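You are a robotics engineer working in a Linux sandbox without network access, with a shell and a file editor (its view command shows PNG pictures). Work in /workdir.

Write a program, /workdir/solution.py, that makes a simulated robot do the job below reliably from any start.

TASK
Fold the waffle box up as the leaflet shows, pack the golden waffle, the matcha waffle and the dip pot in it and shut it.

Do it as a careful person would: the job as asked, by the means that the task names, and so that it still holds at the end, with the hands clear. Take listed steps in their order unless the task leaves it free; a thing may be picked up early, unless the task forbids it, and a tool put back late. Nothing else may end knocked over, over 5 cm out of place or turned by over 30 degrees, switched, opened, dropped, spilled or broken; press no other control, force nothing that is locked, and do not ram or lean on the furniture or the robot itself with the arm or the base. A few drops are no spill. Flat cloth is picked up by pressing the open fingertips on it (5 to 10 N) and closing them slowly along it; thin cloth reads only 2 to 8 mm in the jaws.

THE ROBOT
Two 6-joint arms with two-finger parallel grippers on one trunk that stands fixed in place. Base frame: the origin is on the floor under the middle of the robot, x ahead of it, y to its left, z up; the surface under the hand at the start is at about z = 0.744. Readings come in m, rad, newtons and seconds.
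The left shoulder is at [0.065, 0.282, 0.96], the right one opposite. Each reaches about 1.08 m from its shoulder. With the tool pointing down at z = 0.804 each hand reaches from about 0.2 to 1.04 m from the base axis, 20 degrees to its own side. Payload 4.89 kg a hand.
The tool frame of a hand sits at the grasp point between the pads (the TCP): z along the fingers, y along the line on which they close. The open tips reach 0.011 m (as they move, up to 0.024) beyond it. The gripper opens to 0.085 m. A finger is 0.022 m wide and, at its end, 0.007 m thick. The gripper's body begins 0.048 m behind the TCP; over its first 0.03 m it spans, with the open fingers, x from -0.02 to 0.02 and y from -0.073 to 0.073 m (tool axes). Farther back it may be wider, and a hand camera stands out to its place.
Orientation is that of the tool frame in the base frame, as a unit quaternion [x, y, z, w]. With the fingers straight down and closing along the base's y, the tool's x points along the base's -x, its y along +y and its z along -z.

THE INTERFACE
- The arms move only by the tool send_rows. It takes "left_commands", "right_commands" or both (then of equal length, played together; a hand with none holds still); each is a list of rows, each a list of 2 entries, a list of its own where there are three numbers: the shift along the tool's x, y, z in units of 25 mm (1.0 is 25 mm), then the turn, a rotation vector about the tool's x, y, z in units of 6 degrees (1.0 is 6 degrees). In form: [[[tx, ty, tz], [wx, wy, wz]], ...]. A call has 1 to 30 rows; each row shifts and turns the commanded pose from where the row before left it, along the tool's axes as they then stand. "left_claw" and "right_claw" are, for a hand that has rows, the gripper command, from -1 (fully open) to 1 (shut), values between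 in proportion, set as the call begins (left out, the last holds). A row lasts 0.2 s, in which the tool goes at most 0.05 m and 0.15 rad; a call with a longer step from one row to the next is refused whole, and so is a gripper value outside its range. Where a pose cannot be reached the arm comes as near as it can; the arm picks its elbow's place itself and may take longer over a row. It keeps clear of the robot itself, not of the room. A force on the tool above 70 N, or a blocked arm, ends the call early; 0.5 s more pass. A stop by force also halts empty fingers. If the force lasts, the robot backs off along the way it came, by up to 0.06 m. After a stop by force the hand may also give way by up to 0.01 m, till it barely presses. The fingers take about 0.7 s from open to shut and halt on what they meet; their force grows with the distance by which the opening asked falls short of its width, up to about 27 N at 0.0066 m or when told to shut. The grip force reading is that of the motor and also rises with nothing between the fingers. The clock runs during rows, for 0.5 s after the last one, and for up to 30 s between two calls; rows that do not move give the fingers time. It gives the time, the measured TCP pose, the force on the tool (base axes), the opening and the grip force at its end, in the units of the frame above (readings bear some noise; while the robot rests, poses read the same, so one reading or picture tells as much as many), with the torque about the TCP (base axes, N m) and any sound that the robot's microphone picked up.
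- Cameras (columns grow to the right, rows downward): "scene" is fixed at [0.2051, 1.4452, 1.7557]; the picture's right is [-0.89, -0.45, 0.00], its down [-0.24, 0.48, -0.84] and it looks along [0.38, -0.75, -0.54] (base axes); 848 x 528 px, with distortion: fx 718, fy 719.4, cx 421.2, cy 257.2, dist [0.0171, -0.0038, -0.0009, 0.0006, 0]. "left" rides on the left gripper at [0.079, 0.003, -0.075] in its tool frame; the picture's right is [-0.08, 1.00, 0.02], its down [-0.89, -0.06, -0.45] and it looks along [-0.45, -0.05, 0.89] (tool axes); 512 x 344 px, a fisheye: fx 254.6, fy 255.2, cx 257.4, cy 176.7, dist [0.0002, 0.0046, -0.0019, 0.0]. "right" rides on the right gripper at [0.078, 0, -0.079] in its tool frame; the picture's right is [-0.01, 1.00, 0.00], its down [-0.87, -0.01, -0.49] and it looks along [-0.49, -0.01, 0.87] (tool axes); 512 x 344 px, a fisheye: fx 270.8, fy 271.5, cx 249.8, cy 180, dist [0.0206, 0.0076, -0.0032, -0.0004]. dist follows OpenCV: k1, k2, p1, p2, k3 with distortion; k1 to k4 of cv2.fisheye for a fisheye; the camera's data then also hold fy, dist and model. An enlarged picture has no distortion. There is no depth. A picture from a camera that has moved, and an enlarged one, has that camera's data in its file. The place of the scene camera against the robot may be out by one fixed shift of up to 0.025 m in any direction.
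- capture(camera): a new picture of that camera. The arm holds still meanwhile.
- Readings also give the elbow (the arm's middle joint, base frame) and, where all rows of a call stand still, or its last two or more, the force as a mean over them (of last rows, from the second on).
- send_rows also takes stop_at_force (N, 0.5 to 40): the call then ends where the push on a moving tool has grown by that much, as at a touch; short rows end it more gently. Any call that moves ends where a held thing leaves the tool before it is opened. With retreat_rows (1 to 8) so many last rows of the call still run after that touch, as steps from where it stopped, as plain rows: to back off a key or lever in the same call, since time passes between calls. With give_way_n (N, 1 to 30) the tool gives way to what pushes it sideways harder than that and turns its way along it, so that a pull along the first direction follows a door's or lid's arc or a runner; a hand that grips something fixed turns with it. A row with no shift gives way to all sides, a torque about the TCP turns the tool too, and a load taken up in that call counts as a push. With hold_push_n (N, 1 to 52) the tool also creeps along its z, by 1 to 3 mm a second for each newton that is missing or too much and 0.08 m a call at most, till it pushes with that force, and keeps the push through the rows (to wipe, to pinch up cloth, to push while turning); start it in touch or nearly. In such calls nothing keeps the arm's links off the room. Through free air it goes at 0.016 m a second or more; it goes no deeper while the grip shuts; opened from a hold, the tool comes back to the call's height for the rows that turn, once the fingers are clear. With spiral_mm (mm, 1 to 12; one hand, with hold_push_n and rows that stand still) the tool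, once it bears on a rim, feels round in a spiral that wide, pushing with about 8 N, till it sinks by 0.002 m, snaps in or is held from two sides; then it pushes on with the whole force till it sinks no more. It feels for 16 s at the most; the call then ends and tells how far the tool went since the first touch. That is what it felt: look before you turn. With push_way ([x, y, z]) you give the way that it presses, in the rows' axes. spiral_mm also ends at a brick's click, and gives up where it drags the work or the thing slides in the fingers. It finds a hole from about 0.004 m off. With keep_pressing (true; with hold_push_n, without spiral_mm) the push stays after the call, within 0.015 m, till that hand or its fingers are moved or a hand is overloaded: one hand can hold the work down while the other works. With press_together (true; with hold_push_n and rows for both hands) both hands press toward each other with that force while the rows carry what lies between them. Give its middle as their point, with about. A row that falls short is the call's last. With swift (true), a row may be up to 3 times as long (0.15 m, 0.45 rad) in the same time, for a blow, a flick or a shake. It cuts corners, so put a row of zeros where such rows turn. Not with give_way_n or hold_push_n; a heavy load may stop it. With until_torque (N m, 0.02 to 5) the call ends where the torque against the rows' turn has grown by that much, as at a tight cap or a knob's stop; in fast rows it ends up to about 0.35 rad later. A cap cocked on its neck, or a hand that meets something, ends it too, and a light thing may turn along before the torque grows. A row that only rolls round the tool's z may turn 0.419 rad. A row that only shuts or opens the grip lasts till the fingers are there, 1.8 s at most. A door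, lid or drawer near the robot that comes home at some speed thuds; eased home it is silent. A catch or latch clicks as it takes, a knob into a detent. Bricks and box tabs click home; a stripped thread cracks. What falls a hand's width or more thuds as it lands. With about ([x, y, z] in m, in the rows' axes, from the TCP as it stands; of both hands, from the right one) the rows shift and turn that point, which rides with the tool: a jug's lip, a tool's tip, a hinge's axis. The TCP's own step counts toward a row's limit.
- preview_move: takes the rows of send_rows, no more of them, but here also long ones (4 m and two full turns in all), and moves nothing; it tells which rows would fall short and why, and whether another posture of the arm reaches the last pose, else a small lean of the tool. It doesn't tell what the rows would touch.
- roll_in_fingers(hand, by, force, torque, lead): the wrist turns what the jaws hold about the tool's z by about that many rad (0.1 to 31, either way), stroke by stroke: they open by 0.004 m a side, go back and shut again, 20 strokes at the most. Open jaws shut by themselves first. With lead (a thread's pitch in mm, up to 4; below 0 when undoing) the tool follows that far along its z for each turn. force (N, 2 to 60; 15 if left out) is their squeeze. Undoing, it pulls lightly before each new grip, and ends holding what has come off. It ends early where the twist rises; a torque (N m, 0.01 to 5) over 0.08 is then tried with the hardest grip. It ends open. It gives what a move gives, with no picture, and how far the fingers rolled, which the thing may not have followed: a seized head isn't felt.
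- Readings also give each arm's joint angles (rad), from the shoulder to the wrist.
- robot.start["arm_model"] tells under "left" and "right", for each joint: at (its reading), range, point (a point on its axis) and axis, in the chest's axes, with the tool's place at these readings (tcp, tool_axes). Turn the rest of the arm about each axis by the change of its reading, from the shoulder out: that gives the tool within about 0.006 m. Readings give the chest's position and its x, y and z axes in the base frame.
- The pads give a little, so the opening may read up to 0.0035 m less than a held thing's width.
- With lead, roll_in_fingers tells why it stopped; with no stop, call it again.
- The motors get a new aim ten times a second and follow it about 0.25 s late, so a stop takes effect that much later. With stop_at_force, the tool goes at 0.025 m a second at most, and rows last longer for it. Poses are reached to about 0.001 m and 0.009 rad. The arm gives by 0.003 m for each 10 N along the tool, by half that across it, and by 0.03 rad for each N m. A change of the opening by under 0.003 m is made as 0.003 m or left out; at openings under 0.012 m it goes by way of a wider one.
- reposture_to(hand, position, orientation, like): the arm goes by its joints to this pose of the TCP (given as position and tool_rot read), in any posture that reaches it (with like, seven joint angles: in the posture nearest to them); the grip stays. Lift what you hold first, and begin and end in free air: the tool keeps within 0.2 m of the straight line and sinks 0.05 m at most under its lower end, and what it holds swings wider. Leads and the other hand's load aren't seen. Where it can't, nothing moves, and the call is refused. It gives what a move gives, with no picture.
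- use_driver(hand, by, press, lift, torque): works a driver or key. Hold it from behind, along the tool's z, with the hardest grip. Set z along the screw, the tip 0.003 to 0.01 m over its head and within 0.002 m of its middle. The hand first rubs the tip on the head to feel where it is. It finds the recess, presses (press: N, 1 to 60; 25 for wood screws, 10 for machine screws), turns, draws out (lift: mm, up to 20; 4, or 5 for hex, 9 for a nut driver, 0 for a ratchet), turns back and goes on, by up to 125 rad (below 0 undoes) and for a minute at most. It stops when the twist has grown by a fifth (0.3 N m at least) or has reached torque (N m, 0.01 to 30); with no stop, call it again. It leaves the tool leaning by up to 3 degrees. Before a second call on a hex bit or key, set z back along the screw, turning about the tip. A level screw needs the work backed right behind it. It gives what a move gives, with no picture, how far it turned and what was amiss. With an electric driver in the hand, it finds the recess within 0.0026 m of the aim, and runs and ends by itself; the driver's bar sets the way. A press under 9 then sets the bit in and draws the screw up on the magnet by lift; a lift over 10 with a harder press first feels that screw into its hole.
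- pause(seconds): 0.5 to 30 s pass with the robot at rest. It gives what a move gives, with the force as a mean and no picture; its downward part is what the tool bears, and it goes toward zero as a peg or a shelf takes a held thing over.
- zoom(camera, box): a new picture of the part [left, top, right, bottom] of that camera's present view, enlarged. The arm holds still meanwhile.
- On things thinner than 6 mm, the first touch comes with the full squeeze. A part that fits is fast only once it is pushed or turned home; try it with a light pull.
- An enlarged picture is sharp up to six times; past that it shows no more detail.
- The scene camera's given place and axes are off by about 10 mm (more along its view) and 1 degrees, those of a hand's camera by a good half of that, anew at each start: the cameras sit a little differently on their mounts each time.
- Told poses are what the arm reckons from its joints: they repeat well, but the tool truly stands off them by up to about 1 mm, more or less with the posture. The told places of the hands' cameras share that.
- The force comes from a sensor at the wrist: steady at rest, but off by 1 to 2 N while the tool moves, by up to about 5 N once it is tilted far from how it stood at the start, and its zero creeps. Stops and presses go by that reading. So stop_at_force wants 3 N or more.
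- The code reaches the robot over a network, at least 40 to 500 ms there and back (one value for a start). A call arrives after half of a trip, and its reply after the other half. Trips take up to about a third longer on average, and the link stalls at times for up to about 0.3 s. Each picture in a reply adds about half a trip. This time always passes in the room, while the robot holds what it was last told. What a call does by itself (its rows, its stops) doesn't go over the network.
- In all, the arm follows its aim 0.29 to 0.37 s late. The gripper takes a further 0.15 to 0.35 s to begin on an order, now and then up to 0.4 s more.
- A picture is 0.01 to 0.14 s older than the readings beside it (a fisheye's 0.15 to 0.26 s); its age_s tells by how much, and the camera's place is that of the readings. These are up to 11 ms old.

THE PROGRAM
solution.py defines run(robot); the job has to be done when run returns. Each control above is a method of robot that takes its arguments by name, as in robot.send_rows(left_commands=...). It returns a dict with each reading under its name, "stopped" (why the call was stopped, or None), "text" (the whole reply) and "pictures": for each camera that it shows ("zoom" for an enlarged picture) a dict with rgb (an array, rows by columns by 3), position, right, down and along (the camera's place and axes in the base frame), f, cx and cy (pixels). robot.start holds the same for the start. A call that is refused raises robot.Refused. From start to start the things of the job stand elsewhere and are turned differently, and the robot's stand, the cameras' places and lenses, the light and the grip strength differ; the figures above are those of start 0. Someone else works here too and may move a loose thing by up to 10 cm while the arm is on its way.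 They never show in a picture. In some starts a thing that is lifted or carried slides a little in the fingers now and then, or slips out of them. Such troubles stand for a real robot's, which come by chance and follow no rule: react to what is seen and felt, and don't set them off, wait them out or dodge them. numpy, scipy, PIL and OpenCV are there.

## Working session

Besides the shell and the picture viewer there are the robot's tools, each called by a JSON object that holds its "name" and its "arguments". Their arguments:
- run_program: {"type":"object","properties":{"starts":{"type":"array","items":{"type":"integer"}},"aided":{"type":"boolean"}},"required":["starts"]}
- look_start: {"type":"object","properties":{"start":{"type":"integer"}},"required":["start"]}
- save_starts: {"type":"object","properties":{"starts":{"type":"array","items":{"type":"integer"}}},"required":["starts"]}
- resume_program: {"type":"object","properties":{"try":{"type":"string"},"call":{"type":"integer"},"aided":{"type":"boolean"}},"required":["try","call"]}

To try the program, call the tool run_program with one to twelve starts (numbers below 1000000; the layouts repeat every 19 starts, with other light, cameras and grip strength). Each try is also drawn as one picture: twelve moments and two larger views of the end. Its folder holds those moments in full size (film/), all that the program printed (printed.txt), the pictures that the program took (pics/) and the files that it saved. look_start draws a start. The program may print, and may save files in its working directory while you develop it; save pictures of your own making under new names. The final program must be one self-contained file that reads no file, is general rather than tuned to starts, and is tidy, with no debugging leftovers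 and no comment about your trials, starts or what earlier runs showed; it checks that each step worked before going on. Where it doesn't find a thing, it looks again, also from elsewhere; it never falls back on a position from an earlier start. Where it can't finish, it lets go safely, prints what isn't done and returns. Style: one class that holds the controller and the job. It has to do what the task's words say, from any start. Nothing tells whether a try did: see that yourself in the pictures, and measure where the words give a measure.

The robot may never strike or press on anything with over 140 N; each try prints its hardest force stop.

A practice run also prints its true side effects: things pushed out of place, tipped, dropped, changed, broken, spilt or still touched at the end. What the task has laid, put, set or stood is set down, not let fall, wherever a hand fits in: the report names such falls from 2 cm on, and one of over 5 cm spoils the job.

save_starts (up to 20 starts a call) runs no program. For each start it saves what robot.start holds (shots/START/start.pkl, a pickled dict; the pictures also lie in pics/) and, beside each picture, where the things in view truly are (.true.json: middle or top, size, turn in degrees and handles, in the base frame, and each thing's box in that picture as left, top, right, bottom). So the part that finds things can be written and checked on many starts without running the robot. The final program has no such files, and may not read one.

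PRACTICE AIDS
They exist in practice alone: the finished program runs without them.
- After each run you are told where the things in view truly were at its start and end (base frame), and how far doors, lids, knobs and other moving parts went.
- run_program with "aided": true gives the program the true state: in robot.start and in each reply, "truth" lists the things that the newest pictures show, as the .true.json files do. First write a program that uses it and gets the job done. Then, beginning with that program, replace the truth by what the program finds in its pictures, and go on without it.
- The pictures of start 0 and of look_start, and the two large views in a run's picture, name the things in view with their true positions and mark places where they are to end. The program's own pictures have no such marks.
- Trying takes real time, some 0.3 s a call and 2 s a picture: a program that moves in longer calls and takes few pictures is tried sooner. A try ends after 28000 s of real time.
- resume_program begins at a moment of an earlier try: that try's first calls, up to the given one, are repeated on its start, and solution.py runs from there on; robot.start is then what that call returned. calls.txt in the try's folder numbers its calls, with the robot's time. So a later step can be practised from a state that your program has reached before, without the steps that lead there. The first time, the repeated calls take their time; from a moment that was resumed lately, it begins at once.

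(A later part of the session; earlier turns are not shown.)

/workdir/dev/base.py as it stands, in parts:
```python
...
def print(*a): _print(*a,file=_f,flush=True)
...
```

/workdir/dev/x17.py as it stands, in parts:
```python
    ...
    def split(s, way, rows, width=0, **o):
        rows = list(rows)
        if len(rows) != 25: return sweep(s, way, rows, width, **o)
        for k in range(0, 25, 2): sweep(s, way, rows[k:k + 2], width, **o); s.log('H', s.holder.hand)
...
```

```bash
cd /workdir && cat tmp/t12.py; cat dry.sh; sed -n 1,328p src/a_model.py
```

```text
exec(open('/workdir/tmp/dryrobot.py').read())
J=WaffleBoxJob
J.force=lambda s,h: 40*Z
J.load=lambda s,w: vec(30,5)
J.fit_box=lambda s,*a,**k: 1
J.match_box=lambda s,*a,**k: 1
J.find_box=lambda s,*a: (1,0)
J.check=lambda s,h,n,*a: s.inspect(h)
J.trace=J.log=lambda *a:0; J.press_home=lambda *a:0
ims=[]
for i in map(int,sys.argv[1:]):
    s=job(i); out=[]; t0=time.time()
    s.note=lambda *a: a[0].startswith('pressed') or out.append(a[0] if a[0].startswith('tray') else ' '.join(map(str,a)))
    s.move({hand: [rigid(Z * max(0, REST_HEIGHT - aim[2, 3])) @ aim] for hand, aim in s.aim.items()})
    p0=s.place.copy(); s.clicks=2
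    for f,*a in s.steps()[:9]:
        out.append('|'+(''.join(w[0] for w in a[0].split()) if a and isinstance(a[0],str) else f.__name__[:5]))
        s.retries=2*(a[0]==BACK); s.subject=a[0]
        J.load=(lambda s,w: vec(1,5)) if s.retries else (lambda s,w: vec(30,5))
        try: f(*a)
        except RuntimeError as e: out.append('FAIL '+str(e))
    s.let_go(); s.back_off()
    txt=' '.join(out).replace('team ','').replace(' room ',':').replace(' cost ','/').replace('left','L').replace('right','R').replace(' hold 0','')
    import re; print(i,'%.0fs sim %.0f'%(time.time()-t0,s.reply['time_s']),re.sub(r' hold \d+','*',txt),flush=True)
#!/bin/bash
# usage: dry.sh script starts...
cd /workdir; export OMP_NUM_THREADS=1; f=$1; shift; a=("$@"); n=$(( (${#a[@]}+1)/2 ))
timeout 560 python3 $f "${a[@]:0:$n}" > tmp/o1.txt 2>&1 & timeout 560 python3 $f "${a[@]:$n}" > tmp/o2.txt 2>&1; wait
cat tmp/o1.txt tmp/o2.txt | sed 's/:25\/0//g; s/  */ /g'
"""Fold a card waffle box, pack two waffles and a dip pot in it and shut it.

Lengths are in mm, angles in degrees and forces in N. Poses are 4 x 4 matrices. A place is
(x, y, z, yaw). The box frame has its origin on the table under the middle of the box's floor,
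with y toward the lid and z up.
"""
from contextlib import contextmanager, suppress
from itertools import product
from types import SimpleNamespace

import cv2
import numpy as np
from numpy.linalg import inv, norm
from scipy.optimize import least_squares
from scipy.spatial.transform import Rotation

X, Y, Z = np.eye(3)
DOWN = np.diag([-1.0, 1.0, -1.0])
HANDS = ('left', 'right')
OTHER = {'left': 'right', 'right': 'left'}
MIRROR = {'left': np.array([1.0, -1.0, 1.0]), 'right': np.ones(3)}
ARM_BASE = np.array([60.0, -420.0, 960.0])  # of the right arm; the left one is its mirror image
TIP = np.array([0.0, 0.0, 24.2])  # middle of the shut fingertips, in the tool frame
OPEN = 85.0
TABLE_GUESS = 744.0
REST_HEIGHT = 1160.0  # a hand at this height is above the leaflet and the counter
LEAFLET_WIDTH, LEAFLET_LENGTH, LEAFLET_SLOPE = 420.0, 304.0, 60.0
FOODS = ('golden waffle', 'matcha waffle', 'dip pot')
POT_HEIGHT, WAFFLE_HEIGHT = 24.0, 21.0
RIM_HEIGHTS = dict(zip(FOODS, (8.0, 8.0, POT_HEIGHT)))  # where each food is widest
PACKING_SPAN = 80.0  # the lid's wings come down this far to either side of the box's middle
FRONT, BACK = ('front wall', 'wall top', 'inner wall'), ('back wall', 'lid', 'flap')
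ROLLED = (89.5, 81, 98)  # the front's angles once its tabs are home
# Where a finger may hold the box down, and how hard.
ON_FLOOR = SimpleNamespace(spots=np.array([*product((-25, 0, 25), (-35, 0, 35), (3,))]), force=50)
ON_LID = SimpleNamespace(spots=np.array([*product((-25, 0, 25), (175, 200, 220), (3,))]), force=50)
ON_WALL = SimpleNamespace(spots=np.array([*product((-50, 0, 50), (-75,), (56.5,))]), force=20)
GRIPS = np.array([*product(range(0, 51, 10), (0, -4, 4), (0, 180))])  # lean, cant and roll of a hand on a food
FLAT_FOCUS, FLAT_MIDDLE = 200, np.array([300, 200])  # pixels, of a hand's view without distortion


def cos(angle):
    return np.cos(np.radians(angle))


def sin(angle):
    return np.sin(np.radians(angle))


def vec(*values):
    return np.array(values, float)


def unit(v):
    return v / norm(v, axis=-1, keepdims=True)


def heading(v):
    return np.degrees(np.arctan2(v[..., 1], v[..., 0]))


def wrap(angle, period=360):
    return (angle + period / 2) % period - period / 2


def turn(axis, angle):
    return cv2.Rodrigues(axis * (np.radians(angle) / norm(axis)))[0]


def rigid(position, rotation=np.eye(3)):
    pose = np.eye(4)
    pose[:3, :3], pose[:3, 3] = rotation, position
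    return pose


def level(place):
    return rigid(place[:3], turn(Z, place[3]))


def apply(pose, points):
    return points @ pose[:3, :3].T + pose[:3, 3]


def tool(point, rotation, spot=TIP):
    """The tool pose that puts this spot of the tool at the point."""
    return rigid(point - rotation @ spot, rotation)


def tip_length(width):
    """How far the fingertips reach beyond the TCP at this opening."""
    return np.sqrt(57.5 ** 2 - (width / 2 - 5.7) ** 2) - 33


def fingertip(point, normal, rotation):
    """The pose in which the shut fingers just touch a face with this normal, over the point."""
    return tool(point + normal * (abs(normal @ rotation[:, :2]) @ (11, 7)), rotation)


def working_spot(way, width):
    """The lowest point of the shut fingers' middle, or of the outer pad when they are open."""
    return np.r_[np.clip(-20 * way.grip[2, :2], -1, 1) * (11, 7), tip_length(width)] + way.grip[0] * width / 2


def stroke(way, rows, width=0):
    """Tool poses for rows of (distance outside a crease, height, outward tilt of the hand)."""
    return [way.frame @ tool(vec(out, 0, up), turn(Y, tilt) @ way.grip, working_spot(way, width))
            for out, up, tilt in rows]


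def chain(*links):
    """(distance outside a crease, height) at the end of links of (length, angle) from it."""
    return sum((length * vec(cos(angle), sin(angle)) for length, angle in links), vec(0, 1.5))


def lifting(depth, angle, preload=4.5):
    """The stroke row that keeps a pad pressed on the edge of a panel of this depth, at this angle."""
    radius = depth - np.interp(angle, (55, 80, 105), (preload, 4.5, 10))
    return *chain((radius, angle), (1.5, angle - 90), (np.interp(angle, (0, 90), (0.8, 1.3)), -90)), 6


def scooping(lengths, bends):
    """Stroke rows that keep a fingertip under the end of a chain of panels as it bends through these angles."""
    steps = np.cumsum(np.concatenate([np.linspace(a, b, 7) for a, b in zip(bends, bends[1:])]), axis=1)
    return [(*chain(*zip(lengths, angles), (1.5, angles[-1] - 90)), 55) for angles in steps]


def blank_panels():
    """Each panel's parent and its outline on the flat blank; the first edge is its crease.

    The floor and the back wall both take their angles from the table, about the crease between them.
    From a floor that is tipped up, the back wall may slope down to a lid that lies flat.
    """
    def both(*half):
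        return [(-half[0][0], half[0][1]), *half, *[(-x, y) for x, y in half[:0:-1]]]

    panels = {
        'floor': (None, both((91.5, 76.5), (91.5, -76.5))),
        'front wall': ('floor', both((92.6, -76.5), (92.6, -129.6))),
        'wall top': ('front wall', both((92.6, -129.6), (92.6, -136.3))),
        'inner wall': ('wall top', both((88.5, -136.3), (85.5, -187.7), (67, -187.7), (65, -190.8),
                                        (36, -190.8), (34, -187.7))),
        'back wall': (None, both((91, 76.5), (91, 129.7))),
        'lid': ('back wall', both((86.8, 129.7), (86.8, 272.6))),
        'flap': ('lid', both((81.3, 272.6), (69.8, 316.5))),
    }
    side = [(91.5, -73.3), (91.5, 73.3), (143.5, 73.3), (143.5, -73.3)]
    ear = [(94.2, 73.3), (142, 73.3), (142, 113.5), (132.2, 133.2), (94.2, 133.2)]
    wing = [(86.8, 265.3), (86.8, 136), (95, 137.5), (104.3, 143.2), (113, 152.8), (122, 166.5),
            (130.8, 184.5), (130.8, 248)]
    for word, sx in (('left', -1), ('right', 1)):
        panels[word + ' side'] = ('floor', side * vec(sx, 1))
        panels[word + ' front ear'] = (word + ' side', ear * vec(sx, -1))
        panels[word + ' back ear'] = (word + ' side', ear * vec(sx, 1))
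        panels[word + ' wing'] = ('lid', wing * vec(sx, 1))
    made = {}
    for name, (parent, outline) in panels.items():
        corners = np.c_[outline, np.full(len(outline), 1.5)]
        out = unit(np.cross(corners[1] - corners[0], Z))
        sense = np.sign((corners.mean(0) - corners[0]) @ out)
        rim, normals = [], []
        for a, b in zip(corners, np.roll(corners, -1, 0)):
            count = int(norm(b - a) / 4.5)
            rim += [a + (b - a) * (k + 0.5) / count for k in range(count)]
            normals += [-sense * unit(np.cross(b - a, Z))] * count
        mask = cv2.fillPoly(np.zeros((700, 700), np.uint8), [np.int32(corners[:, :2] + 350.5)], 1)
        made[name] = SimpleNamespace(parent=parent, corners=corners, hinge=corners[:2].mean(0),
                                     out=sense * out, axis=sense * np.cross(out, Z), rim=np.array(rim),
                                     normals=np.array(normals), mask=mask > 0)
    for panel in made.values():
        panel.cut = np.all([norm(panel.rim - a, axis=1) + norm(panel.rim - b, axis=1) > norm(a - b) + 1e-6
                            for a, b, *_ in (other.corners for other in made.values())], 0)
    return made


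PANELS = blank_panels()
HOLDS = [tool(0, turn(Z, bearing) @ turn(Y, tilt) @ turn(Z, roll) @ DOWN, TIP - 11 * cos(roll) * X)
         for bearing, tilt, roll in product(range(0, 360, 30), (20, 30, 40, 50), (0, 180))]


def panel_poses(box, angles):
    """What takes each panel from the flat blank to where it is at these fold angles."""
    sag = min(0, max(angles.get('back wall', 0), -angles.get('floor', 0)))
    poses = {None: box @ rigid(-53.2 * sin(sag) * Z)}
    for name, panel in PANELS.items():
        rotation = turn(panel.axis, angles.get(name, 0) - sag * (name == 'lid'))
        poses[name] = poses[panel.parent] @ tool(panel.hinge, rotation, panel.hinge)
    del poses[None]
    return poses


def wrist_axes(position, z):
    """Wrist centre, outward and sideways axes of the arm's plane, and the last link's axis."""
    wrist = position - 242 * z
    v = wrist - ARM_BASE
    pan = heading(v) - np.degrees(np.arcsin(134 / np.maximum(norm(v[:, :2], axis=1), 135)))
    out = np.c_[cos(pan), sin(pan), 0 * pan]
    side = np.cross(Z, out)
    return wrist, out, side, unit(np.cross(z, side))


def stances(hand, poses):
    """Poses as (position, direction of the fingers, roll of the last joint)."""
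    x, z, position = (poses[:, :3, k] * MIRROR[hand] for k in (0, 2, 3))
    back = -wrist_axes(position, z)[3]
    roll = np.degrees(np.arctan2((np.cross(back, x) * z).sum(1), (back * x).sum(1)))
    return np.c_[poses[:, :3, 3], poses[:, :3, 2], roll]


def stance_poses(hand, rows):
    z, roll = unit(rows[:, 3:6]) * MIRROR[hand], rows[:, 6:]
    back = -wrist_axes(rows[:, :3] * MIRROR[hand], z)[3]
    x, z = (back * cos(roll) + np.cross(z, back) * sin(roll)) * MIRROR[hand], z * MIRROR[hand]
    poses = np.tile(np.eye(4), (len(rows), 1, 1))
    poses[:, :3] = np.stack([x, np.cross(z, x), z, rows[:, :3]], 2)
    return poses


def arm_shape(hand, poses, width, load=()):
    """Balls round the arm at each pose (the fingers' first), and what it has to spare in reach."""
    poses = np.reshape(poses, (-1, 4, 4))
    z, position = (poses[:, :3, k] * MIRROR[hand] for k in (2, 3))
    wrist, out, side, link = wrist_axes(position, z)
    knuckle = wrist - 100 * link
    cuff = knuckle - 127 * side
    far, high = ((cuff - ARM_BASE) * out).sum(1), cuff[:, 2] - ARM_BASE[2]
    span = np.hypot(far, high)
    rise = np.arctan2(high, far) + np.arccos(np.clip((26961 + span ** 2) / (850 * span), -1, 1))
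    elbow = ARM_BASE + 425 * (np.cos(rise)[:, None] * out + np.sin(rise)[:, None] * Z) + 7 * side
    tip, half = tip_length(width), width / 2
    gripper = [((0, s * (half + 4), tip - 8), (0, s * (half + 12), tip - 36), 12, 3) for s in (-1, 1)]
    gripper += [((0, s * (half + 17), tip - 53), (0, s * (47 + half / 4), tip - 90), 17, 3) for s in (-1, 1)]
    gripper += [((0, -17, -80), (0, 17, -80), 29, 2), ((-40, 0, -112), (-40, 0, -95), 21, 2),
                ((0, 0, -112), (0, 0, -130), 40, 2), ((55, 0, -112), (82, 0, -99), 20, 2), *load]
    arm = [(position - 155 * z, wrist - 28 * z, 42, 5), (wrist + 10 * link, knuckle - 28 * link, 43, 5),
           (knuckle, cuff - 35 * side, 43, 6), (cuff, elbow, 43, 11), (elbow, elbow + 160 * side, 70, 3),
           (elbow + 131 * side, ARM_BASE + 150 * side, 60, 8)]
    local = np.concatenate([np.linspace(a, b, n) for a, b, _, n in gripper])
    centres = [local @ poses[:, :3, :3].transpose(0, 2, 1) + poses[:, None, :3, 3]]
    centres += [np.linspace(a, b, n, axis=1) * MIRROR[hand] for a, b, _, n in arm]
    radii = np.concatenate([[radius] * n for _, _, radius, n in gripper + arm])
    spare = np.minimum(np.minimum(810 - span, span - 200), 2 * (172 - abs(stances(hand, poses)[:, 6])))
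    return SimpleNamespace(centres=np.concatenate(centres, 1), radii=radii, spare=spare)


def arm_gaps(shape, other):
    """The least distance from each pose of one arm to any pose of the other."""
    a, b = shape.centres, other.centres.reshape(-1, 3)
    squares = (a * a).sum(2)[..., None] + (b * b).sum(1) - 2 * a @ b.T
    gaps = np.sqrt(np.maximum(squares, 0)) - np.tile(other.radii, len(other.centres))
    return (gaps.min(2) - shape.radii).min(1)


def block_gaps(points, blocks):
    """The distance of each point from the nearest block, given as (pose, half sizes)."""
    gaps = np.full(points.shape[:-1], 1e3)
    for pose, half in blocks:
        beyond = abs((points - pose[:3, 3]) @ pose[:3, :3]) - half
        gaps = np.minimum(gaps, norm(np.maximum(beyond, 0), axis=-1) + np.minimum(beyond.max(-1), 0))
    return gaps


def project(lens, eye, points):
    """Pixels of points, for a camera with this lens at the pose eye."""
    x, y, z = np.moveaxis((points - eye[:3, 3]) @ eye[:3, :3], -1, 0)
    k = lens.get('dist')
    if lens.get('model') == 'fisheye':
        radius = np.hypot(x, y) + 1e-9
        theta = np.minimum(np.arctan2(radius, z), 1.4)
        scale = theta * np.polyval([k[3], k[2], k[1], k[0], 1], theta ** 2) / radius
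        u, v = x * scale, y * scale
    else:
        u, v = (np.clip(c / np.maximum(z, 1), -1.5, 1.5) for c in (x, y))
        if k is not None:
            r2 = u * u + v * v
            scale = np.polyval([k[4], k[1], k[0], 1], r2)
            u, v = (u * scale + 2 * k[2] * u * v + k[3] * (r2 + 2 * u * u),
                    v * scale + 2 * k[3] * u * v + k[2] * (r2 + 2 * v * v))
    return np.stack([lens['f'] * u + lens['cx'], lens.get('fy', lens['f']) * v + lens['cy']], -1)


def flat_pixels(points):
    """Pixels without distortion of points in a camera's frame."""
    return FLAT_FOCUS * points[:, :2] / np.maximum(points[:, 2:], 10) + FLAT_MIDDLE


def sample(image, pixels):
    """The image's values between its pixels."""
    grid = np.float32(pixels).reshape(-1, pixels.shape[-2], 2)
    values = cv2.remap(image, grid, None, cv2.INTER_LINEAR, borderMode=cv2.BORDER_REPLICATE)
    return values.reshape(pixels.shape[:-1] + image.shape[2:])


class WaffleBoxJob:
    """The controller and the job. A step that goes wrong raises RuntimeError."""

    def __init__(self, robot):
        self.robot = robot
        self.reply = robot.start
        self.aim = {hand: self.pose(hand) for hand in HANDS}
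        self.grip = {hand: self.width(hand) for hand in HANDS}
        self.tare = {hand: np.zeros(3) for hand in HANDS}
        self.lens, self.mount = {}, {}
        self.trim = {camera: np.eye(4) for camera in HANDS + ('scene',)}
        self.place = vec(0, 0, TABLE_GUESS, 0)
        self.angles = dict.fromkeys(PANELS, 0)
        self.corner = None  # the table's front right corner, with x into the table
        self.leaflet = None  # the middle of the leaflet's lower edge, with x to its back
        self.foods = {}  # those on the table, with their places in the base frame
        self.packed = {}  # those in the box, with their places in its frame
        self.clicks = 0  # how many tabs were heard to go home
        self.carried = None  # the size of the food in the moving hand, and its pose in the tool frame
        self.subject = None  # what the present step works on
        self.retries = 0  # how often the present step has gone wrong
        self.holder = None  # the hand that holds the box down, and the spots that it stands among

    @property
    def box(self):
        return level(self.place)

    @property
    def far(self):
        """1 if the box's x axis points away from the robot, with the lid on the left; else -1."""
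        return np.sign(self.box[:2, 0] @ self.place[:2])

    @property
    def near(self):
        """Which side of the box is nearer to the robot."""
        return 'left' if self.far > 0 else 'right'
```

```bash
cd /workdir && cat > tmp/sc.py <<'E'
import glob,re,sys
for which,edge in (("'back wall'",240),("'front wall'",114.3)):
  print(which)
  for f in sorted(glob.glob('runs/0[6-9]*/log.txt')):
    L=open(f).read().split('\n'); on=False; ang={}; res=[]
    for i,l in enumerate(L):
        for k,v in re.findall(r' ([A-Z]+)=(-?[\d.]+)',l): ang[k]=float(v)
        if 'STEP' in l: on='break_wall' in l and which in l; got=False; pH=None
        m=re.search(r'sw (\w) \[\s*(\S+)\s+(\S+)\s*\] F \[\s*(\S+)\s+(\S+)\s*\].*H \[\s*(\S+)\s+(\S+)',l)
        if on and m:
            o,u,fo,fu,hx,hy=map(float,m.groups()[1:])
            if not got and abs(o-edge+27.7)<8 and 26<u<36:
                got=True; ks=('BW','L','LF') if edge>200 else ('FW','WT','IW')
                res.append('d%.1f F%.0f dH%.0f %s'%(o-edge+27.7,fo,hy-pH,'/'.join('%.0f'%ang.get(k,0) for k in ks)))
            elif got is True and u>60: got=2; res[-1]+='>'+'/'.join('%.0f'%ang.get(k,0) for k in ks)
            pH=hy
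    if res and (len(res)>1 or float(res[0].split()[0][1:])>0.8 or (len(sys.argv)>1 and f[5:8]>='085')): print(f[5:-8].replace('_start',':'),' | '.join(res))
E
python3 tmp/sc.py a; ls runs/0[6-9]*/log.txt | wc -l
```

```text
'back wall'
067:113 d3.2 F3 dH-10 0/0/56>90/21/32
068:104 d1.0 F3 dH0 0/4/23>90/4/22
068:114 d1.4 F0 dH-0 0/6/13>90/6/13
068:117 d1.0 F-2 dH-10 0/5/12>90/5/12
070:137 d0.9 F-0 dH0 0/4/17>90/4/17
071:134 d1.0 F-1 dH-12 0/0/12>0/0/12 | d0.4 F-1 dH-0 5/5/17>90/24/17
071:140 d1.4 F5 dH-4 3/3/28>90/22/26
072:152 d1.1 F1 dH-0 0/0/0>0/0/0
072:157 d0.5 F0 dH-11 0/0/0>0/0/0 | d0.7 F0 dH-0 0/0/0>0/0/0
072:158 d0.0 F2 dH-8 0/0/0>0/0/0 | d-0.4 F3 dH-0 0/0/0>0/0/0
072:159 d-0.1 F-0 dH0 0/0/0>0/0/0 | d-0.9 F-0 dH1 0/0/0>0/0/0 | d-0.7 F-1 dH-1 0/0/0>0/0/0 | d1.2 F-1 dH-1 0/0/0>0/0/0
072:163 d0.1 F-0 dH-8 0/0/0>0/0/0 | d-0.3 F1 dH-0 0/0/0>0/0/0
085:134 d4.6 F8 dH-11 0/0/50>0/0/50 | d-0.5 F-0 dH0 0/4/26>34/4/6
085:203 d0.4 F2 dH-12 4/0/16>90/0/16
085:205 d3.2 F5 dH-11 0/0/56>0/9/56
085:206 d0.0 F-0 dH-8 0/5/14>90/5/14
085:207 d0.4 F1 dH-9 3/0/24>90/0/24
085:208 d0.5 F3 dH0 4/5/16>90/24/16
085:211 d-0.3 F2 dH-2 0/4/24>90/4/23
085:212 d-0.4 F1 dH-10 0/4/15>90/4/15
085:214 d-0.1 F1 dH-0 0/4/18>90/4/18
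085:215 d-0.5 F2 dH-11 4/0/15>90/0/15
085:218 d-0.9 F3 dH-1 0/5/17>90/5/17
085:271828 d0.0 F-0 dH-1 0/4/28>90/4/29
'front wall'
085:134 d-4.0 F0 dH7 10/7/19>69/9/20
085:203 d-2.9 F2 dH5 11/9/14>72/9/14
085:205 d-3.2 F-0 dH4 10/8/20>71/8/20
085:206 d-2.6 F0 dH7 9/9/19>70/10/19
085:207 d-3.3 F3 dH9 10/8/17>69/8/17
085:208 d-3.2 F4 dH0 13/9/12>76/7/10
085:211 d-3.1 F-1 dH1 10/9/19>71/9/20
085:212 d-2.8 F3 dH7 10/9/17>69/9/17
085:214 d-1.9 F4 dH-0 10/11/18>70/11/18
085:215 d-3.2 F3 dH5 10/8/20>69/9/20
085:218 d-2.5 F4 dH0 8/11/23>70/11/22
085:271828 d-2.8 F3 dH1 10/8/21>71/8/21
152
```

```bash
cd /workdir; cat tmp/t14.py; cat tmp/dryrobot.py | head -70; cat src/f_pack.py | sed -n 1,330p
```

```text
# dry test of packing + closing from tmp/folded<i>.pkl
exec(open('/workdir/tmp/dryrobot.py').read())
import re
J=WaffleBoxJob
J.force=lambda s,h: 20*Z
J.fit_box=J.match_box=lambda s,*a,**k: 1
J.find_box=lambda s,*a: (1,0)
J.check=lambda s,h,n,*a: s.inspect(h)
J.trace=J.log=lambda *a:0
J.load=lambda s,w: vec(0,0)
J.grip_force=lambda s,h,c=4:3
J.food_shift=lambda *a:np.zeros(3)
def spot(s,view,name,lift=0):
    f=s.real[name]
    if name in s.packed: f=s.packed[name]; return SimpleNamespace(name=name,size=f.size,place=np.r_[apply(s.box,f.place[:3]),f.place[3]+s.place[3]])
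    if s.in_sight(view,f.place[None,:3])[0]: return SimpleNamespace(name=name,size=f.size,place=f.place)
J.spot_food=spot
ca=J.carry
def carry(s,f,a,b):
    out.append('lean%.0f'%np.degrees(np.arccos(-a.pose[2,2])))
    ca(s,f,a,b); s.real[f.name]=SimpleNamespace(size=f.size,place=np.r_[b.frame[:3,3],heading(b.frame[:,0])])
J.carry=carry
dr=J.drag
def drag(s,f,p,c):
    F=c@level(f.place); out.append('drag%.0f'%np.degrees(np.arccos(-p.pose[2,2]))); dr(s,f,p,c); s.real[f.name]=SimpleNamespace(size=f.size,place=np.r_[F[:2,3],f.place[2],heading(F[:,0])])
J.drag=drag
ro=J.route
def route(s,*a):
    r=ro(s,*a)
    if s.carried: out.append('h%.0f'%(r[0][:,2,3].max()-s.place[2])+' OFF'*int(apply(inv(level(s.corner)),r[0][:,:3,3])[:,0].min()<20))
    return r
J.route=route
tw=J.turn_waffle
def turn_waffle(s,f):
    tw(s,f); F=s.turned; s.real[f.name]=SimpleNamespace(size=f.size,place=np.r_[F[:3,3],heading(F[:,0])]); out.append('by%.0f'%wrap(heading(F[:,0])-f.place[3]))
J.turn_waffle=turn_waffle
for i in map(int,sys.argv[1:]):
    s=job(i); out=[]; t0=time.time(); s.real=dict(s.foods)
    st,r=pickle.load(open('folded%d.pkl'%i,'rb')); s.__dict__.update(st); s.robot.r=r; s.holder=None; t1=r['time_s']
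    s.note=lambda *a: a[0].startswith(('pressed','found','packed','  at','touch','squeezed','sink','drawn')) or out.append(' '.join(map(str,a)))
    for f,*a in s.steps()[12:17]:
        out.append('|'+f.__name__[:4])
        s.subject=a[0]
        try: f(*a)
        except (RuntimeError,KeyError,ValueError) as e: out.append('FAIL '+str(e)); s.carried=None
    txt=' '.join(out).replace('team ','').replace(' room ',':').replace(' cost ','/').replace('left','L').replace('right','R').replace(' hold 0','').replace('direct ','').replace(' pick ',',').replace(' put ',',').replace(' 45,45,45 lean0','')
    print(i,'%.0fs sim %.0f'%(time.time()-t0,s.reply['time_s']-t1),re.sub(r' hold \d+| [LR] -?\d+,-?\d+,-?\d+| \|push','',txt),flush=True)
import os,sys,pickle,json,time,types
os.chdir('/workdir/tmp'); exec(open('/workdir/solution.py').read())
class Dry:
    class Refused(Exception): pass
    def __init__(s,i):
        s.start=pickle.load(open(f'/workdir/shots/{i}/start.pkl','rb'))
        T={}
        for c in ['scene','left','right']:
            for t in json.load(open(f'/workdir/shots/{i}/pics/000_{c}.true.json'))['things']: T[t['name']]=t
        s.start['truth']=list(T.values()); s.r=dict(s.start); s.r['text']=''; s.r['stopped']=None; s.calls=0
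    def send_rows(s,**k):
        r=dict(s.r); s.calls+=1
        for h in HANDS:
            if h+'_commands' in k:
                p=np.array(r[h+'_position']); R=Rotation.from_quat(r[h+'_tool_rot'])
                for t,w in k[h+'_commands']:
                    assert norm(t)<=2 and norm(w)*6<=8.59
                    p=p+R.apply(t)*.025; R=R*Rotation.from_rotvec(np.radians(6)*np.array(w))
                r[h+'_position']=p; r[h+'_tool_rot']=R.as_quat(); n=len(k[h+'_commands'])
                if h+'_claw' in k: r[h+'_gripper_width']=(1-k[h+'_claw'])*.0425
        r['time_s']+=n*.2+.8; s.r=r; return r
    def pause(s,seconds): s.r['time_s']+=seconds; return s.r
    def capture(s,camera):
        p=dict(s.start['pictures'][camera])
        if camera!='scene':
            T=[rigid(r[camera+'_position'],Rotation.from_quat(r[camera+'_tool_rot']).as_matrix()) for r in (s.start,s.r)]; T=T[1]@inv(T[0])
            p['position']=apply(T,np.array(p['position']))
            for k in ('right','down','along'): p[k]=T[:3,:3]@p[k]
        return {'pictures':{camera:p}}
def topmap(s,views,extra=()):
    g=s.table_grid(); acc=np.zeros(g.shape); n=np.zeros(g.shape[:2])+1e-6
    for v in views:
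        m=s.in_sight(v,g); acc+=sample(v.rgb,project(v.lens,v.eye,g))*m[...,None]; n+=m
    im=np.uint8(np.clip(acc/n[...,None]*1.2,0,255))[:,:,::-1].copy()
    def poly(P,c,cl=False): cv2.polylines(im,[np.int32((P[:,:2]-g[0,0,:2])/4*16)],cl,c,1,cv2.LINE_AA,4)
    if s.corner is not None: poly(apply(level(s.corner),vec((600,0,0),(0,0,0),(0,1200,0))),(0,0,255))
    if s.leaflet is not None: poly(apply(level(s.leaflet),vec((60,210,0),(0,210,0),(0,-210,0),(60,-210,0))),(255,0,0))
    for f in s.foods.values(): poly(apply(level(f.place),vec((1,1,0),(1,-1,0),(-1,-1,0),(-1,1,0))*f.size/2),(255,255,0),True)
    for pl in extra:
        for p in PANELS.values(): poly(apply(level(pl),p.corners),(0,255,0),True)
    return im.transpose(1,0,2)[::-1,::-1][40:280,30:460].copy()
def mosaic(ims,c,name='m0.png'):
    ims=list(ims)
    while len(ims)%c: ims.append(ims[0]*0)
    cv2.imwrite(name,np.vstack([np.hstack(ims[k:k+c]) for k in range(0,len(ims),c)]))
def load(run,k):
    v,state,truth=pickle.load(open(f'/workdir/runs/{run}/view%03d.pkl'%k,'rb'))
    v=SimpleNamespace(**v); v.rgb=np.float32(v.lens['rgb']); return v,state,truth
def restore(run,k):
    v,state,truth=load(run,k); s=WaffleBoxJob(Dry(0)); s.__dict__.update(state); s.reply=dict(truth=truth or [],time_s=0); s.note=print; s.keep=lambda v:0; return s,v
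ROOMS=pickle.load(open('/workdir/tmp/rooms.pkl','rb'))
def job(i,quiet=True):
    s=WaffleBoxJob(Dry(i)); s.keep=lambda v:0; s.note=(lambda *a:0) if quiet else print
    for h in HANDS: s.view(h)
    s.place,s.corner,s.leaflet=[np.array(a,float) for a in ROOMS[i%19]]
    t=s.truth('waffle box'); s.place=np.r_[np.array(t['centre'])*1e3-1.5*Z,t['yaw']]
    for n in FOODS:
        t=s.truth(n)
        if t: s.foods[n]=SimpleNamespace(name=n,place=vec(t['centre'][0]*1e3,t['centre'][1]*1e3,s.place[2],t['yaw']),size=np.array(t['size'])*1e3)
    return s
def sketch(s,extra=(),text='',arms=()):
    im=np.full((250,380,3),40,np.uint8)
    px=lambda P:np.int32(np.c_[(950-P[:,1])/4.5,(1300-P[:,0])/4.5]*16)
    def poly(P,c,cl=False): cv2.polylines(im,[px(P)],cl,c,1,cv2.LINE_AA,4)
    poly(apply(level(s.corner),vec((700,0,0),(0,0,0),(0,1200,0),(700,1200,0))),(0,0,255),True)
    poly(apply(level(s.leaflet),vec((150,210,0),(0,210,0),(0,-210,0),(150,-210,0))),(255,255,255),True)
    for n,f in s.foods.items(): poly(apply(level(f.place),vec((1,1,0),(1,-1,0),(-1,-1,0),(-1,1,0))*f.size/2),{'g':(0,160,255),'m':(0,200,100),'d':(255,255,255)}[n[0]],True)
    for pl,c in [(s.place,(120,160,200))]+[(e,(0,255,0)) for e in extra]:
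        for p in PANELS.values(): poly(apply(level(pl),p.corners),c,True)
    for a in arms:

    # ------------------------------------------------------------------ packing

    def grasps(self, food, frame, slack=24, rise=35, off_middle=0):
        """The poses on a food that lies in this frame, by hand, grip and spin; those that score above 0 will do."""
        width, spins = food.size[1], range(0, 360, 15 if food.name == 'dip pot' else 180)
        grips = [tool(vec(off_middle, 0, 3 + 8 * cos(lean) + 11 * sin(lean) + abs(sin(cant)) * (width / 2 + 7)),
                      turn(X, cant) @ turn(Y, lean) @ turn(Z, roll) @ DOWN, Z * (tip_length(width) - 8))
                 for lean, cant, roll in GRIPS]
        frames = np.array([[rigid(up * Z) @ frame @ level(vec(0, 0, 0, spin)) for up in (0, rise)] for spin in spins])
        poses = frames @ np.array(grips)[:, None, None]
        rooms = np.reshape([self.room_for(arm_shape(hand, poses, width + slack), self.card_blocks()[1:], 0)
                            for hand in HANDS], (2, len(GRIPS), len(spins), 2)).min(3)
        rows = np.reshape([stances(hand, np.concatenate(poses[:, :, 0])) for hand in HANDS], (*rooms.shape, 7))
        return SimpleNamespace(poses=poses[:, :, 0], frames=frames[:, 0], stances=rows, rise=rise, width=width + slack,
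                               scores=rooms + 20 * np.sign(rooms - 2) - abs(GRIPS) @ vec((0.2,), (0.5,), (0,)))

    @staticmethod
    def for_carrying(food, grasps):
        """These grasps with low scores, under 5, where the hand leans so far that a waffle may slide out of it."""
        weights = np.where((GRIPS[:, :1] > 10) & (food.name != 'dip pot'), 0.1, 1)
        return SimpleNamespace(**{**vars(grasps), 'scores': np.minimum(grasps.scores, weights * grasps.scores)})

    def best_grip(self, picks, puts):
        """The score of the best grip that does for both ends with little turning between them, and those ends."""
        change = picks.stances[:, :, :, None] - puts.stances[:, :, None]
        scores = np.minimum(picks.scores[:, :, :, None], puts.scores[:, :, None])
        scores -= np.maximum(scores, 0) * np.tanh(0.8 * norm(change[..., 3:6], axis=-1) + abs(change[..., 6]) / 1000)
        scores *= 1 - 0.2 * self.retries * np.random.default_rng(self.retries).random(scores.shape)
        hand, grip, *spins = np.unravel_index(scores.argmax(), scores.shape)
        pick, put = (SimpleNamespace(hand=HANDS[hand], pose=end.poses[grip, spin], frame=end.frames[spin],
                                     rise=end.rise, width=end.width) for end, spin in zip((picks, puts), spins))
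        return scores.max(), pick, put

    def free_frames(self, food):
        """Frames on bare table in which the food could be set down, in easy reach."""
        blocks = self.room_blocks()[1:] + self.card_blocks() + self.food_blocks()
        spots = self.table_top(70)[4:, 1:4].reshape(-1, 3)
        spots = spots[np.min([block_gaps(spots + up * Z, blocks) for up in (0, 60, 120)], 0) > 80]
        spots = sorted(spots, key=lambda spot: max(norm(spot - ARM_BASE * MIRROR[hand]) for hand in HANDS))
        yaws = range(0, 180, 180 if food.name == 'dip pot' else 30)
        return [level(np.r_[spot, yaw]) for spot in spots[:7] for yaw in yaws]

    def grip_force(self, hand, count=4):
        """The mean of so many readings of the grip's force."""
        readings = []
        for _ in range(count):
            self.pause(0.5)
            readings.append(self.reply[hand + '_grasp_force'])
        return np.mean(readings)

    def creep_up(self, hand, widest, force):
        """Shut the jaws in small steps till they bear on a food with this force; jaws that aim past it crush it."""
        for opening in np.arange(widest, widest - 9.5, -0.3):
            self.set_grip(hand, opening + 3.6)  # the jaws make a small change only by way of a wider opening
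            self.set_grip(hand, opening)
            if self.grip_force(hand, 1) > 0.15 and self.grip_force(hand) > force:
                return opening
        raise RuntimeError('the jaws find nothing')

    def grip_gently(self, hand, food):
        """Just touch the pot. Tighten on a waffle by the jaws' least step, and begin anew only if it gives way."""
        pot, opening = food.name == 'dip pot', food.size[1] + 1.5
        for _ in range(3):
            opening = self.creep_up(hand, opening, 0.85 if pot else 0.55)
            food.size[1] = opening + 1
            if pot:
                break
            opening -= 3.1
            self.set_grip(hand, opening)
            if self.grip_force(hand) > 0.45:
                break
        self.note('touch at %.1f, squeeze %.1f, %.1f N' % (food.size[1] - 1, food.size[1] - 1 - self.grip[hand], self.reply[hand + '_grasp_force']))  #dbg

    def feel_food(self, hand, food):
        if self.grip_force(hand) < 0.3:
            raise RuntimeError(f'the {food.name} has slipped out')

    def ease(self, hand, pose):
        """Go toward a pose slowly enough not to dent a food that is in the way. Tells whether the hand got there."""
        for _ in range(6):
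            before = self.pose(hand)
            if not self.move({hand: [pose]}, step=1, stop_at_force=3.5):
                return True
            if norm((self.pose(hand) - before)[:3, 3]) < 2:
                break
        return False

    def lower(self, hand, pose):
        if not self.ease(hand, pose):
            raise RuntimeError(f'something is under the {hand} hand')

    def sink(self, hand, width):
        """Feel for the table, and hold the fingers so that their tips just clear it when shut to this width."""
        pose, opening = self.aim[hand], self.grip[hand]
        growth = abs(pose[2, 1:3]) @ ((width - opening) / 2, tip_length(width) - tip_length(opening))
        self.pause(0.5)
        self.tare[hand] = np.array(self.reply[hand + '_ft_force'])
        for depth in np.arange(1.5, 7, 0.7):
            self.move({hand: [rigid(-(growth + depth) * Z) @ pose]}, step=2, wait=3)
            if self.force(hand)[2] > 1:
                break
        pose = rigid(min(0, (self.pose(hand) - pose)[2, 3] + growth + 0.8) * Z) @ pose
        self.note('sink %.1f F%.1f up %.1f lean %.0f' % (depth, self.force(hand)[2], (pose - self.aim[hand])[2, 3] - growth, np.degrees(np.arccos(-pose[2, 2] * .99999))))  #dbg
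        self.move({hand: [rigid(3 * Z) @ pose, pose]}, step=3)

    def take_hold(self, food, pick):
        """Come down round a food, if it is still there, and grip it."""
        hand = pick.hand
        self.park(OTHER[hand])
        self.travel(hand, rigid(pick.rise * Z) @ pick.pose, pick.width)
        if food.name not in self.packed:
            shift = self.food_shift(hand, food, pick.frame)
            if shift is None or norm(shift) > 8 + 4 * self.retries:
                raise RuntimeError(f'the {food.name} has moved')
        self.lower(hand, pick.pose)
        if food.name != 'dip pot':
            self.sink(hand, food.size[1])
        self.grip_gently(hand, food)

    def drag(self, food, pick, change):
        """Take hold of a food and move it over what it lies on."""
        self.take_hold(food, pick)
        self.ease(pick.hand, change @ self.aim[pick.hand])
        self.set_grip(pick.hand, pick.width)
        self.nudge(pick.hand, pick.rise * Z)

    def set_down(self, put, shift=0):
        """Lower the food from above its place, less its shift in the fingers, and let go of it."""
        pose = rigid(1.5 * Z - shift) @ put.frame @ inv(self.carried.pose)
        self.move({put.hand: [rigid(put.rise * Z) @ pose]})
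        self.ease(put.hand, pose)
        landed = self.pose(put.hand)[2, 3] < pose[2, 3] + 10
        if landed:
            self.set_grip(put.hand, self.carried.size[1] + 8)
            self.carried = None
        self.move({put.hand: [rigid(put.rise * Z) @ pose]}, step=10)
        if not landed:
            raise RuntimeError('something is in the way of the food')

    def carry(self, food, pick, put):
        """Take a food from one place to another. If that goes wrong, put it back."""
        hand = pick.hand
        self.take_hold(food, pick)
        self.carried = SimpleNamespace(size=food.size, pose=inv(self.aim[hand]) @ pick.frame)
        try:
            self.nudge(hand, pick.rise * Z, step=8, wait=3, resumes=0)
            self.feel_food(hand, food)
            self.travel(hand, rigid(put.rise * Z) @ put.pose)
            self.note('held', self.food_error(food.name, self.pose(hand) @ self.carried.pose))  #dbg
            self.feel_food(hand, food)
            shift = None if food.name == 'dip pot' else self.food_shift(hand, food, self.pose(hand) @ self.carried.pose)
            slid = 0 if shift is None else shift @ put.frame[:3, 0]
            self.set_down(put, put.frame[:3, 0] * slid * (abs(slid) > 6))
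        finally:
            if self.carried and self.grip_force(hand) > 0.3:
                self.travel(hand, rigid(pick.rise * Z) @ pick.pose)
                self.set_down(pick)
            self.carried = None

    def turn_waffle(self, food):
        """Push or rake one end of a waffle round the other with a fingertip, so that a hand can take it."""
        def handiness(frame):
            return max(self.grasps(food, frame, off_middle=off).scores.max() - off / 2 for off in (0, 30))

        things = self.room_blocks()[1:] + self.food_blocks()
        outline = vec(*product((-0.5, 0, 0.5), (-0.5, 0.5), (0, 1))) * food.size
        ways, before = [], handiness(level(food.place))
        for end, side, angle in product((-1, 1), (-1, 1), (25, 45, 60, 75)):
            pivot, spot = -45 * end * X, vec(end * (food.size[0] / 2 - 13), side * food.size[1] / 2, 0)
            frames = np.array([level(food.place) @ tool(pivot, turn(Z, -end * side * part), pivot)
                               for part in np.linspace(0, angle, 5)])
            swept = np.concatenate([apply(frame, outline) for frame in frames[1:]])
            gain = handiness(frames[-1]) - before
            from_edge = apply(inv(level(self.corner)), swept)[:, 0].min()
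            if gain < 0 or block_gaps(swept, things).min() < 8 or from_edge < 15:
                continue
            points, normals = frames[:, :3, 3] + frames[:, :3, :3] @ spot, side * frames[:, :3, 1]
            for hand, swing, tilt, roll in product(HANDS, range(-165, 181, 15), (0, 25, 40, 55), (0, 180)):
                rotation = turn(Z, heading(normals[2]) + swing) @ turn(Y, tilt) @ turn(Z, roll) @ DOWN
                low = 4 + tilt / 8
                overreach = (WAFFLE_HEIGHT - low) * np.maximum(normals @ rotation[:, 2], 0) / cos(tilt)
                stages = (0, 0, 40), (0, 8 - tilt / 6, low), *product(range(1, 5), (0,), (low,)), (4, 0, 40)
                poses = [fingertip(points[k] + (gap + overreach[k]) * normals[k] + (up + 11 * sin(tilt)) * Z,
                                   normals[k], rotation) for k, gap, up in stages]
                shape = arm_shape(hand, poses, 0)
                if self.room_for(shape, [], 0).min() > 0:
                    ways.append(SimpleNamespace(hand=hand, poses=poses, shape=shape, swept=swept,
                                                cost=tilt / 10 + 3 * abs(sin(swing)) - gain))
                    ways[-1].turned = frames[-1], (angle, swing, tilt)  #dbg
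        if not ways:
            raise RuntimeError(f'no hand reaches the {food.name}')
        ways = sorted(ways, key=lambda way: way.cost)[:30]

        def planner(_):
            card = self.card_blocks()
            for way in ways:
                way.room = min(self.room_for(way.shape, card, 0).min(), block_gaps(way.swept, card).min() - 8)
                way.score = way.room + 15 * np.sign(way.room) - (way.cost - ways[0].cost) / 2
            return max(ways, key=lambda way: way.score)

        way = self.make_room(planner)
        self.note('turn %s room %.0f cost %.0f' % (way.hand, way.room, way.cost - before), way.turned[1])  #dbg
        self.turned = way.turned[0]  #dbg
        self.park(OTHER[way.hand])
        self.travel(way.hand, way.poses[0], 0)
        self.lower(way.hand, way.poses[1])
        self.move({way.hand: way.poses[2:-1]}, step=3, stop_at_force=5)
        self.log('turned', way.hand)  #dbg
        self.nudge(way.hand, 35 * Z)

    def bring_in_reach(self, food):
        """Slide the box out of the way, or draw a waffle nearer by its end, or else turn it."""
        def planner(_):
            room = max(self.grasps(food, level(food.place), off_middle=off).scores.max() - off / 3 for off in offsets)
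            return SimpleNamespace(score=room, room=room)

        offsets = (0,) if food.name == 'dip pot' else (0, 30)
        with suppress(RuntimeError):
            self.make_room(planner)
        if food.name == 'dip pot' or self.grasps(food, level(food.place)).scores.max() > 0:
            return
        picks = self.grasps(food, level(food.place), off_middle=30)
        score, pick, _ = self.best_grip(picks, picks)
        if score < 0:
            return self.turn_waffle(food)
        draws = [rigid(turn(Z, bearing) @ vec(60, 0, 2)) for bearing in range(0, 360, 30)]
        draw = max(draws, key=lambda draw: min(
            self.grasps(food, draw @ level(food.place), off_middle=30).scores.flat[picks.scores.argmax()] + 15,
            self.grasps(food, draw @ level(food.place)).scores.max()))
        self.note('draw', pick.hand, '%.0f' % score, draw[:2, 3])  #dbg
        self.drag(food, pick, draw)
        food.place[:2] += draw[:2, 3]

    def free_slides(self, food):
        """The straight ways, as frames, on which a waffle can slide over bare table, each with a cost."""
        things = self.room_blocks()[1:] + self.card_blocks() + self.food_blocks()
        outline = vec(*product(np.linspace(-0.5, 0.5, 5), (-0.5, 0.5), (0, 1))) * food.size
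        for distance, angle, bearing in product((40, 90, 150, 220, 300), range(-90, 91, 30), range(0, 360, 20)):
            goal = food.place + np.r_[turn(Z, bearing) @ X * distance, angle]
            frames = np.array([level(place) for place in np.linspace(food.place, goal, 13)])
            points = np.array([apply(frame, outline) for frame in frames])
            gaps = np.minimum(block_gaps(points, things), apply(inv(level(self.corner)), points)[..., 0] - 15).min(1)
            if gaps[1:].min() > min(15, gaps[0]) and gaps[-1] > 15:
                yield frames, distance / 40 + abs(angle) / 45

    def draw_near(self, food, puts):
        """Draw a waffle to where an upright hand can take it. Tells whether there is a way for that."""
        picks, best = self.grasps(food, level(food.place)), SimpleNamespace(score=0)
        for frames, cost in self.free_slides(food):
            if best.score + cost > 25:
                continue
            ends = self.grasps(food, frames[-1])
            stage = self.for_carrying(food, ends)
            if stage.scores.max() < 28:
                continue
            ends.scores = np.minimum(picks.scores, ends.scores)
            score, pick, _ = self.best_grip(ends, ends)
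            score = min(25, score, max(self.best_grip(stage, puts)[0], 0.33 * stage.scores.max())) - cost
            back = frames @ inv(frames[-1])
            shape = arm_shape(pick.hand, back @ pick.pose, food.size[1])
            if score > best.score and self.room_for(shape, self.card_blocks(), 0).min() > 2:
                pick.pose, pick.frame = back[0] @ pick.pose, back[0] @ pick.frame
                best = SimpleNamespace(score=score, pick=pick, frame=frames[-1])
        if best.score:
            self.note('near %s %.0f by %.0f/%.0f' % (best.pick.hand, best.score, norm(best.frame[:3, 3] - food.place[:3]), wrap(heading(best.frame[:, 0]) - food.place[3])))  #dbg
            self.drag(food, best.pick, rigid(2 * Z) @ best.frame @ inv(level(food.place)))
            food.place = np.r_[best.frame[:3, 3], heading(best.frame[:, 0])]
            self.note('drawn', self.food_error(food.name, best.frame))  #dbg
        return best.score > 0

    def slot(self, food):
        """The frame in the box in which a food is set down, beside those that are packed."""
        across = 20
        if self.packed:
            edge = min(self.far * other.place[0] - other.size[1] / 2 for other in self.packed.values())
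            if food.name == 'dip pot':
                across = max(edge - food.size[1] / 2 - 6, (edge - PACKING_SPAN - 1) / 2)
            else:
                across = min(edge - food.size[1] / 2 - 20, -21)
        return self.box @ level(vec(self.far * across, 2, 3, 90))

    def pack(self, name):
        """Set a food down in the box; first turn it or move it on the table if no one grip does for that.

        One that has slipped into the box is set in its place too, if a hand fits round it.
        """
        self.let_go()
        for moves in range(8):
            food = self.find_food(name)
            inside = self.lies_in_box(food)
            food.place[2] += 3 * inside
            picks = self.for_carrying(food, self.grasps(food, level(food.place), 14 if inside else 24))
            puts = self.for_carrying(food, self.grasps(food, self.slot(food), 2, 35 if inside else 70))
            score, pick, put = self.best_grip(picks, puts)
            square = name == 'dip pot' or abs(cos(food.place[3] - self.place[3])) < 0.5
            if inside and square and (score < 15 or self.retries > 2):
                return self.find_packed(self.nearest(food.place[:3]), name)
            self.note('direct %s %.0f pick %.0f put %.0f' % (pick.hand, score, picks.scores.max(), puts.scores.max()))  #dbg
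            if picks.scores.max() < 0:
                self.bring_in_reach(food)
                continue
            if picks.scores.max() < 5 and moves < 6 and not inside and self.draw_near(food, puts):
                continue
            goal = puts
            for frame in self.free_frames(food) if score < 15 else ():
                stage = self.for_carrying(food, self.grasps(food, frame))
                staged = 0.7 * min(self.best_grip(picks, stage)[0], 0.7 * self.best_grip(stage, puts)[0])
                if staged > score:
                    score, goal = staged, stage
            if score < 0:
                break
            _, pick, put = self.best_grip(picks, goal)
            self.note('stage %s %.0f' % (pick.hand, score)) if goal is not puts else 0  #dbg
            self.carry(food, pick, put)
            food.place = np.r_[put.frame[:3, 3], heading(put.frame[:, 0])]
            if goal is puts:
                return self.find_packed(put.hand, name)
        raise RuntimeError(f"the {name} can't be brought to the box")

    def lies_in_box(self, food):
        return abs(apply(inv(self.box), food.place[:3])).max() < 75

    def find_packed(self, hand, name):
        """Make sure by sight that a food lies on the box's floor, and note where."""
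        self.inspect(hand)
        views, floor = [], apply(self.box, vec(*product((-70, 0, 70), (-55, 0, 55), (10,))))
        for distance in (240, 290, 200):
            views.append(self.look(hand, floor, distance, views))
            food = self.spot_food(views[-1], name, 3)
```

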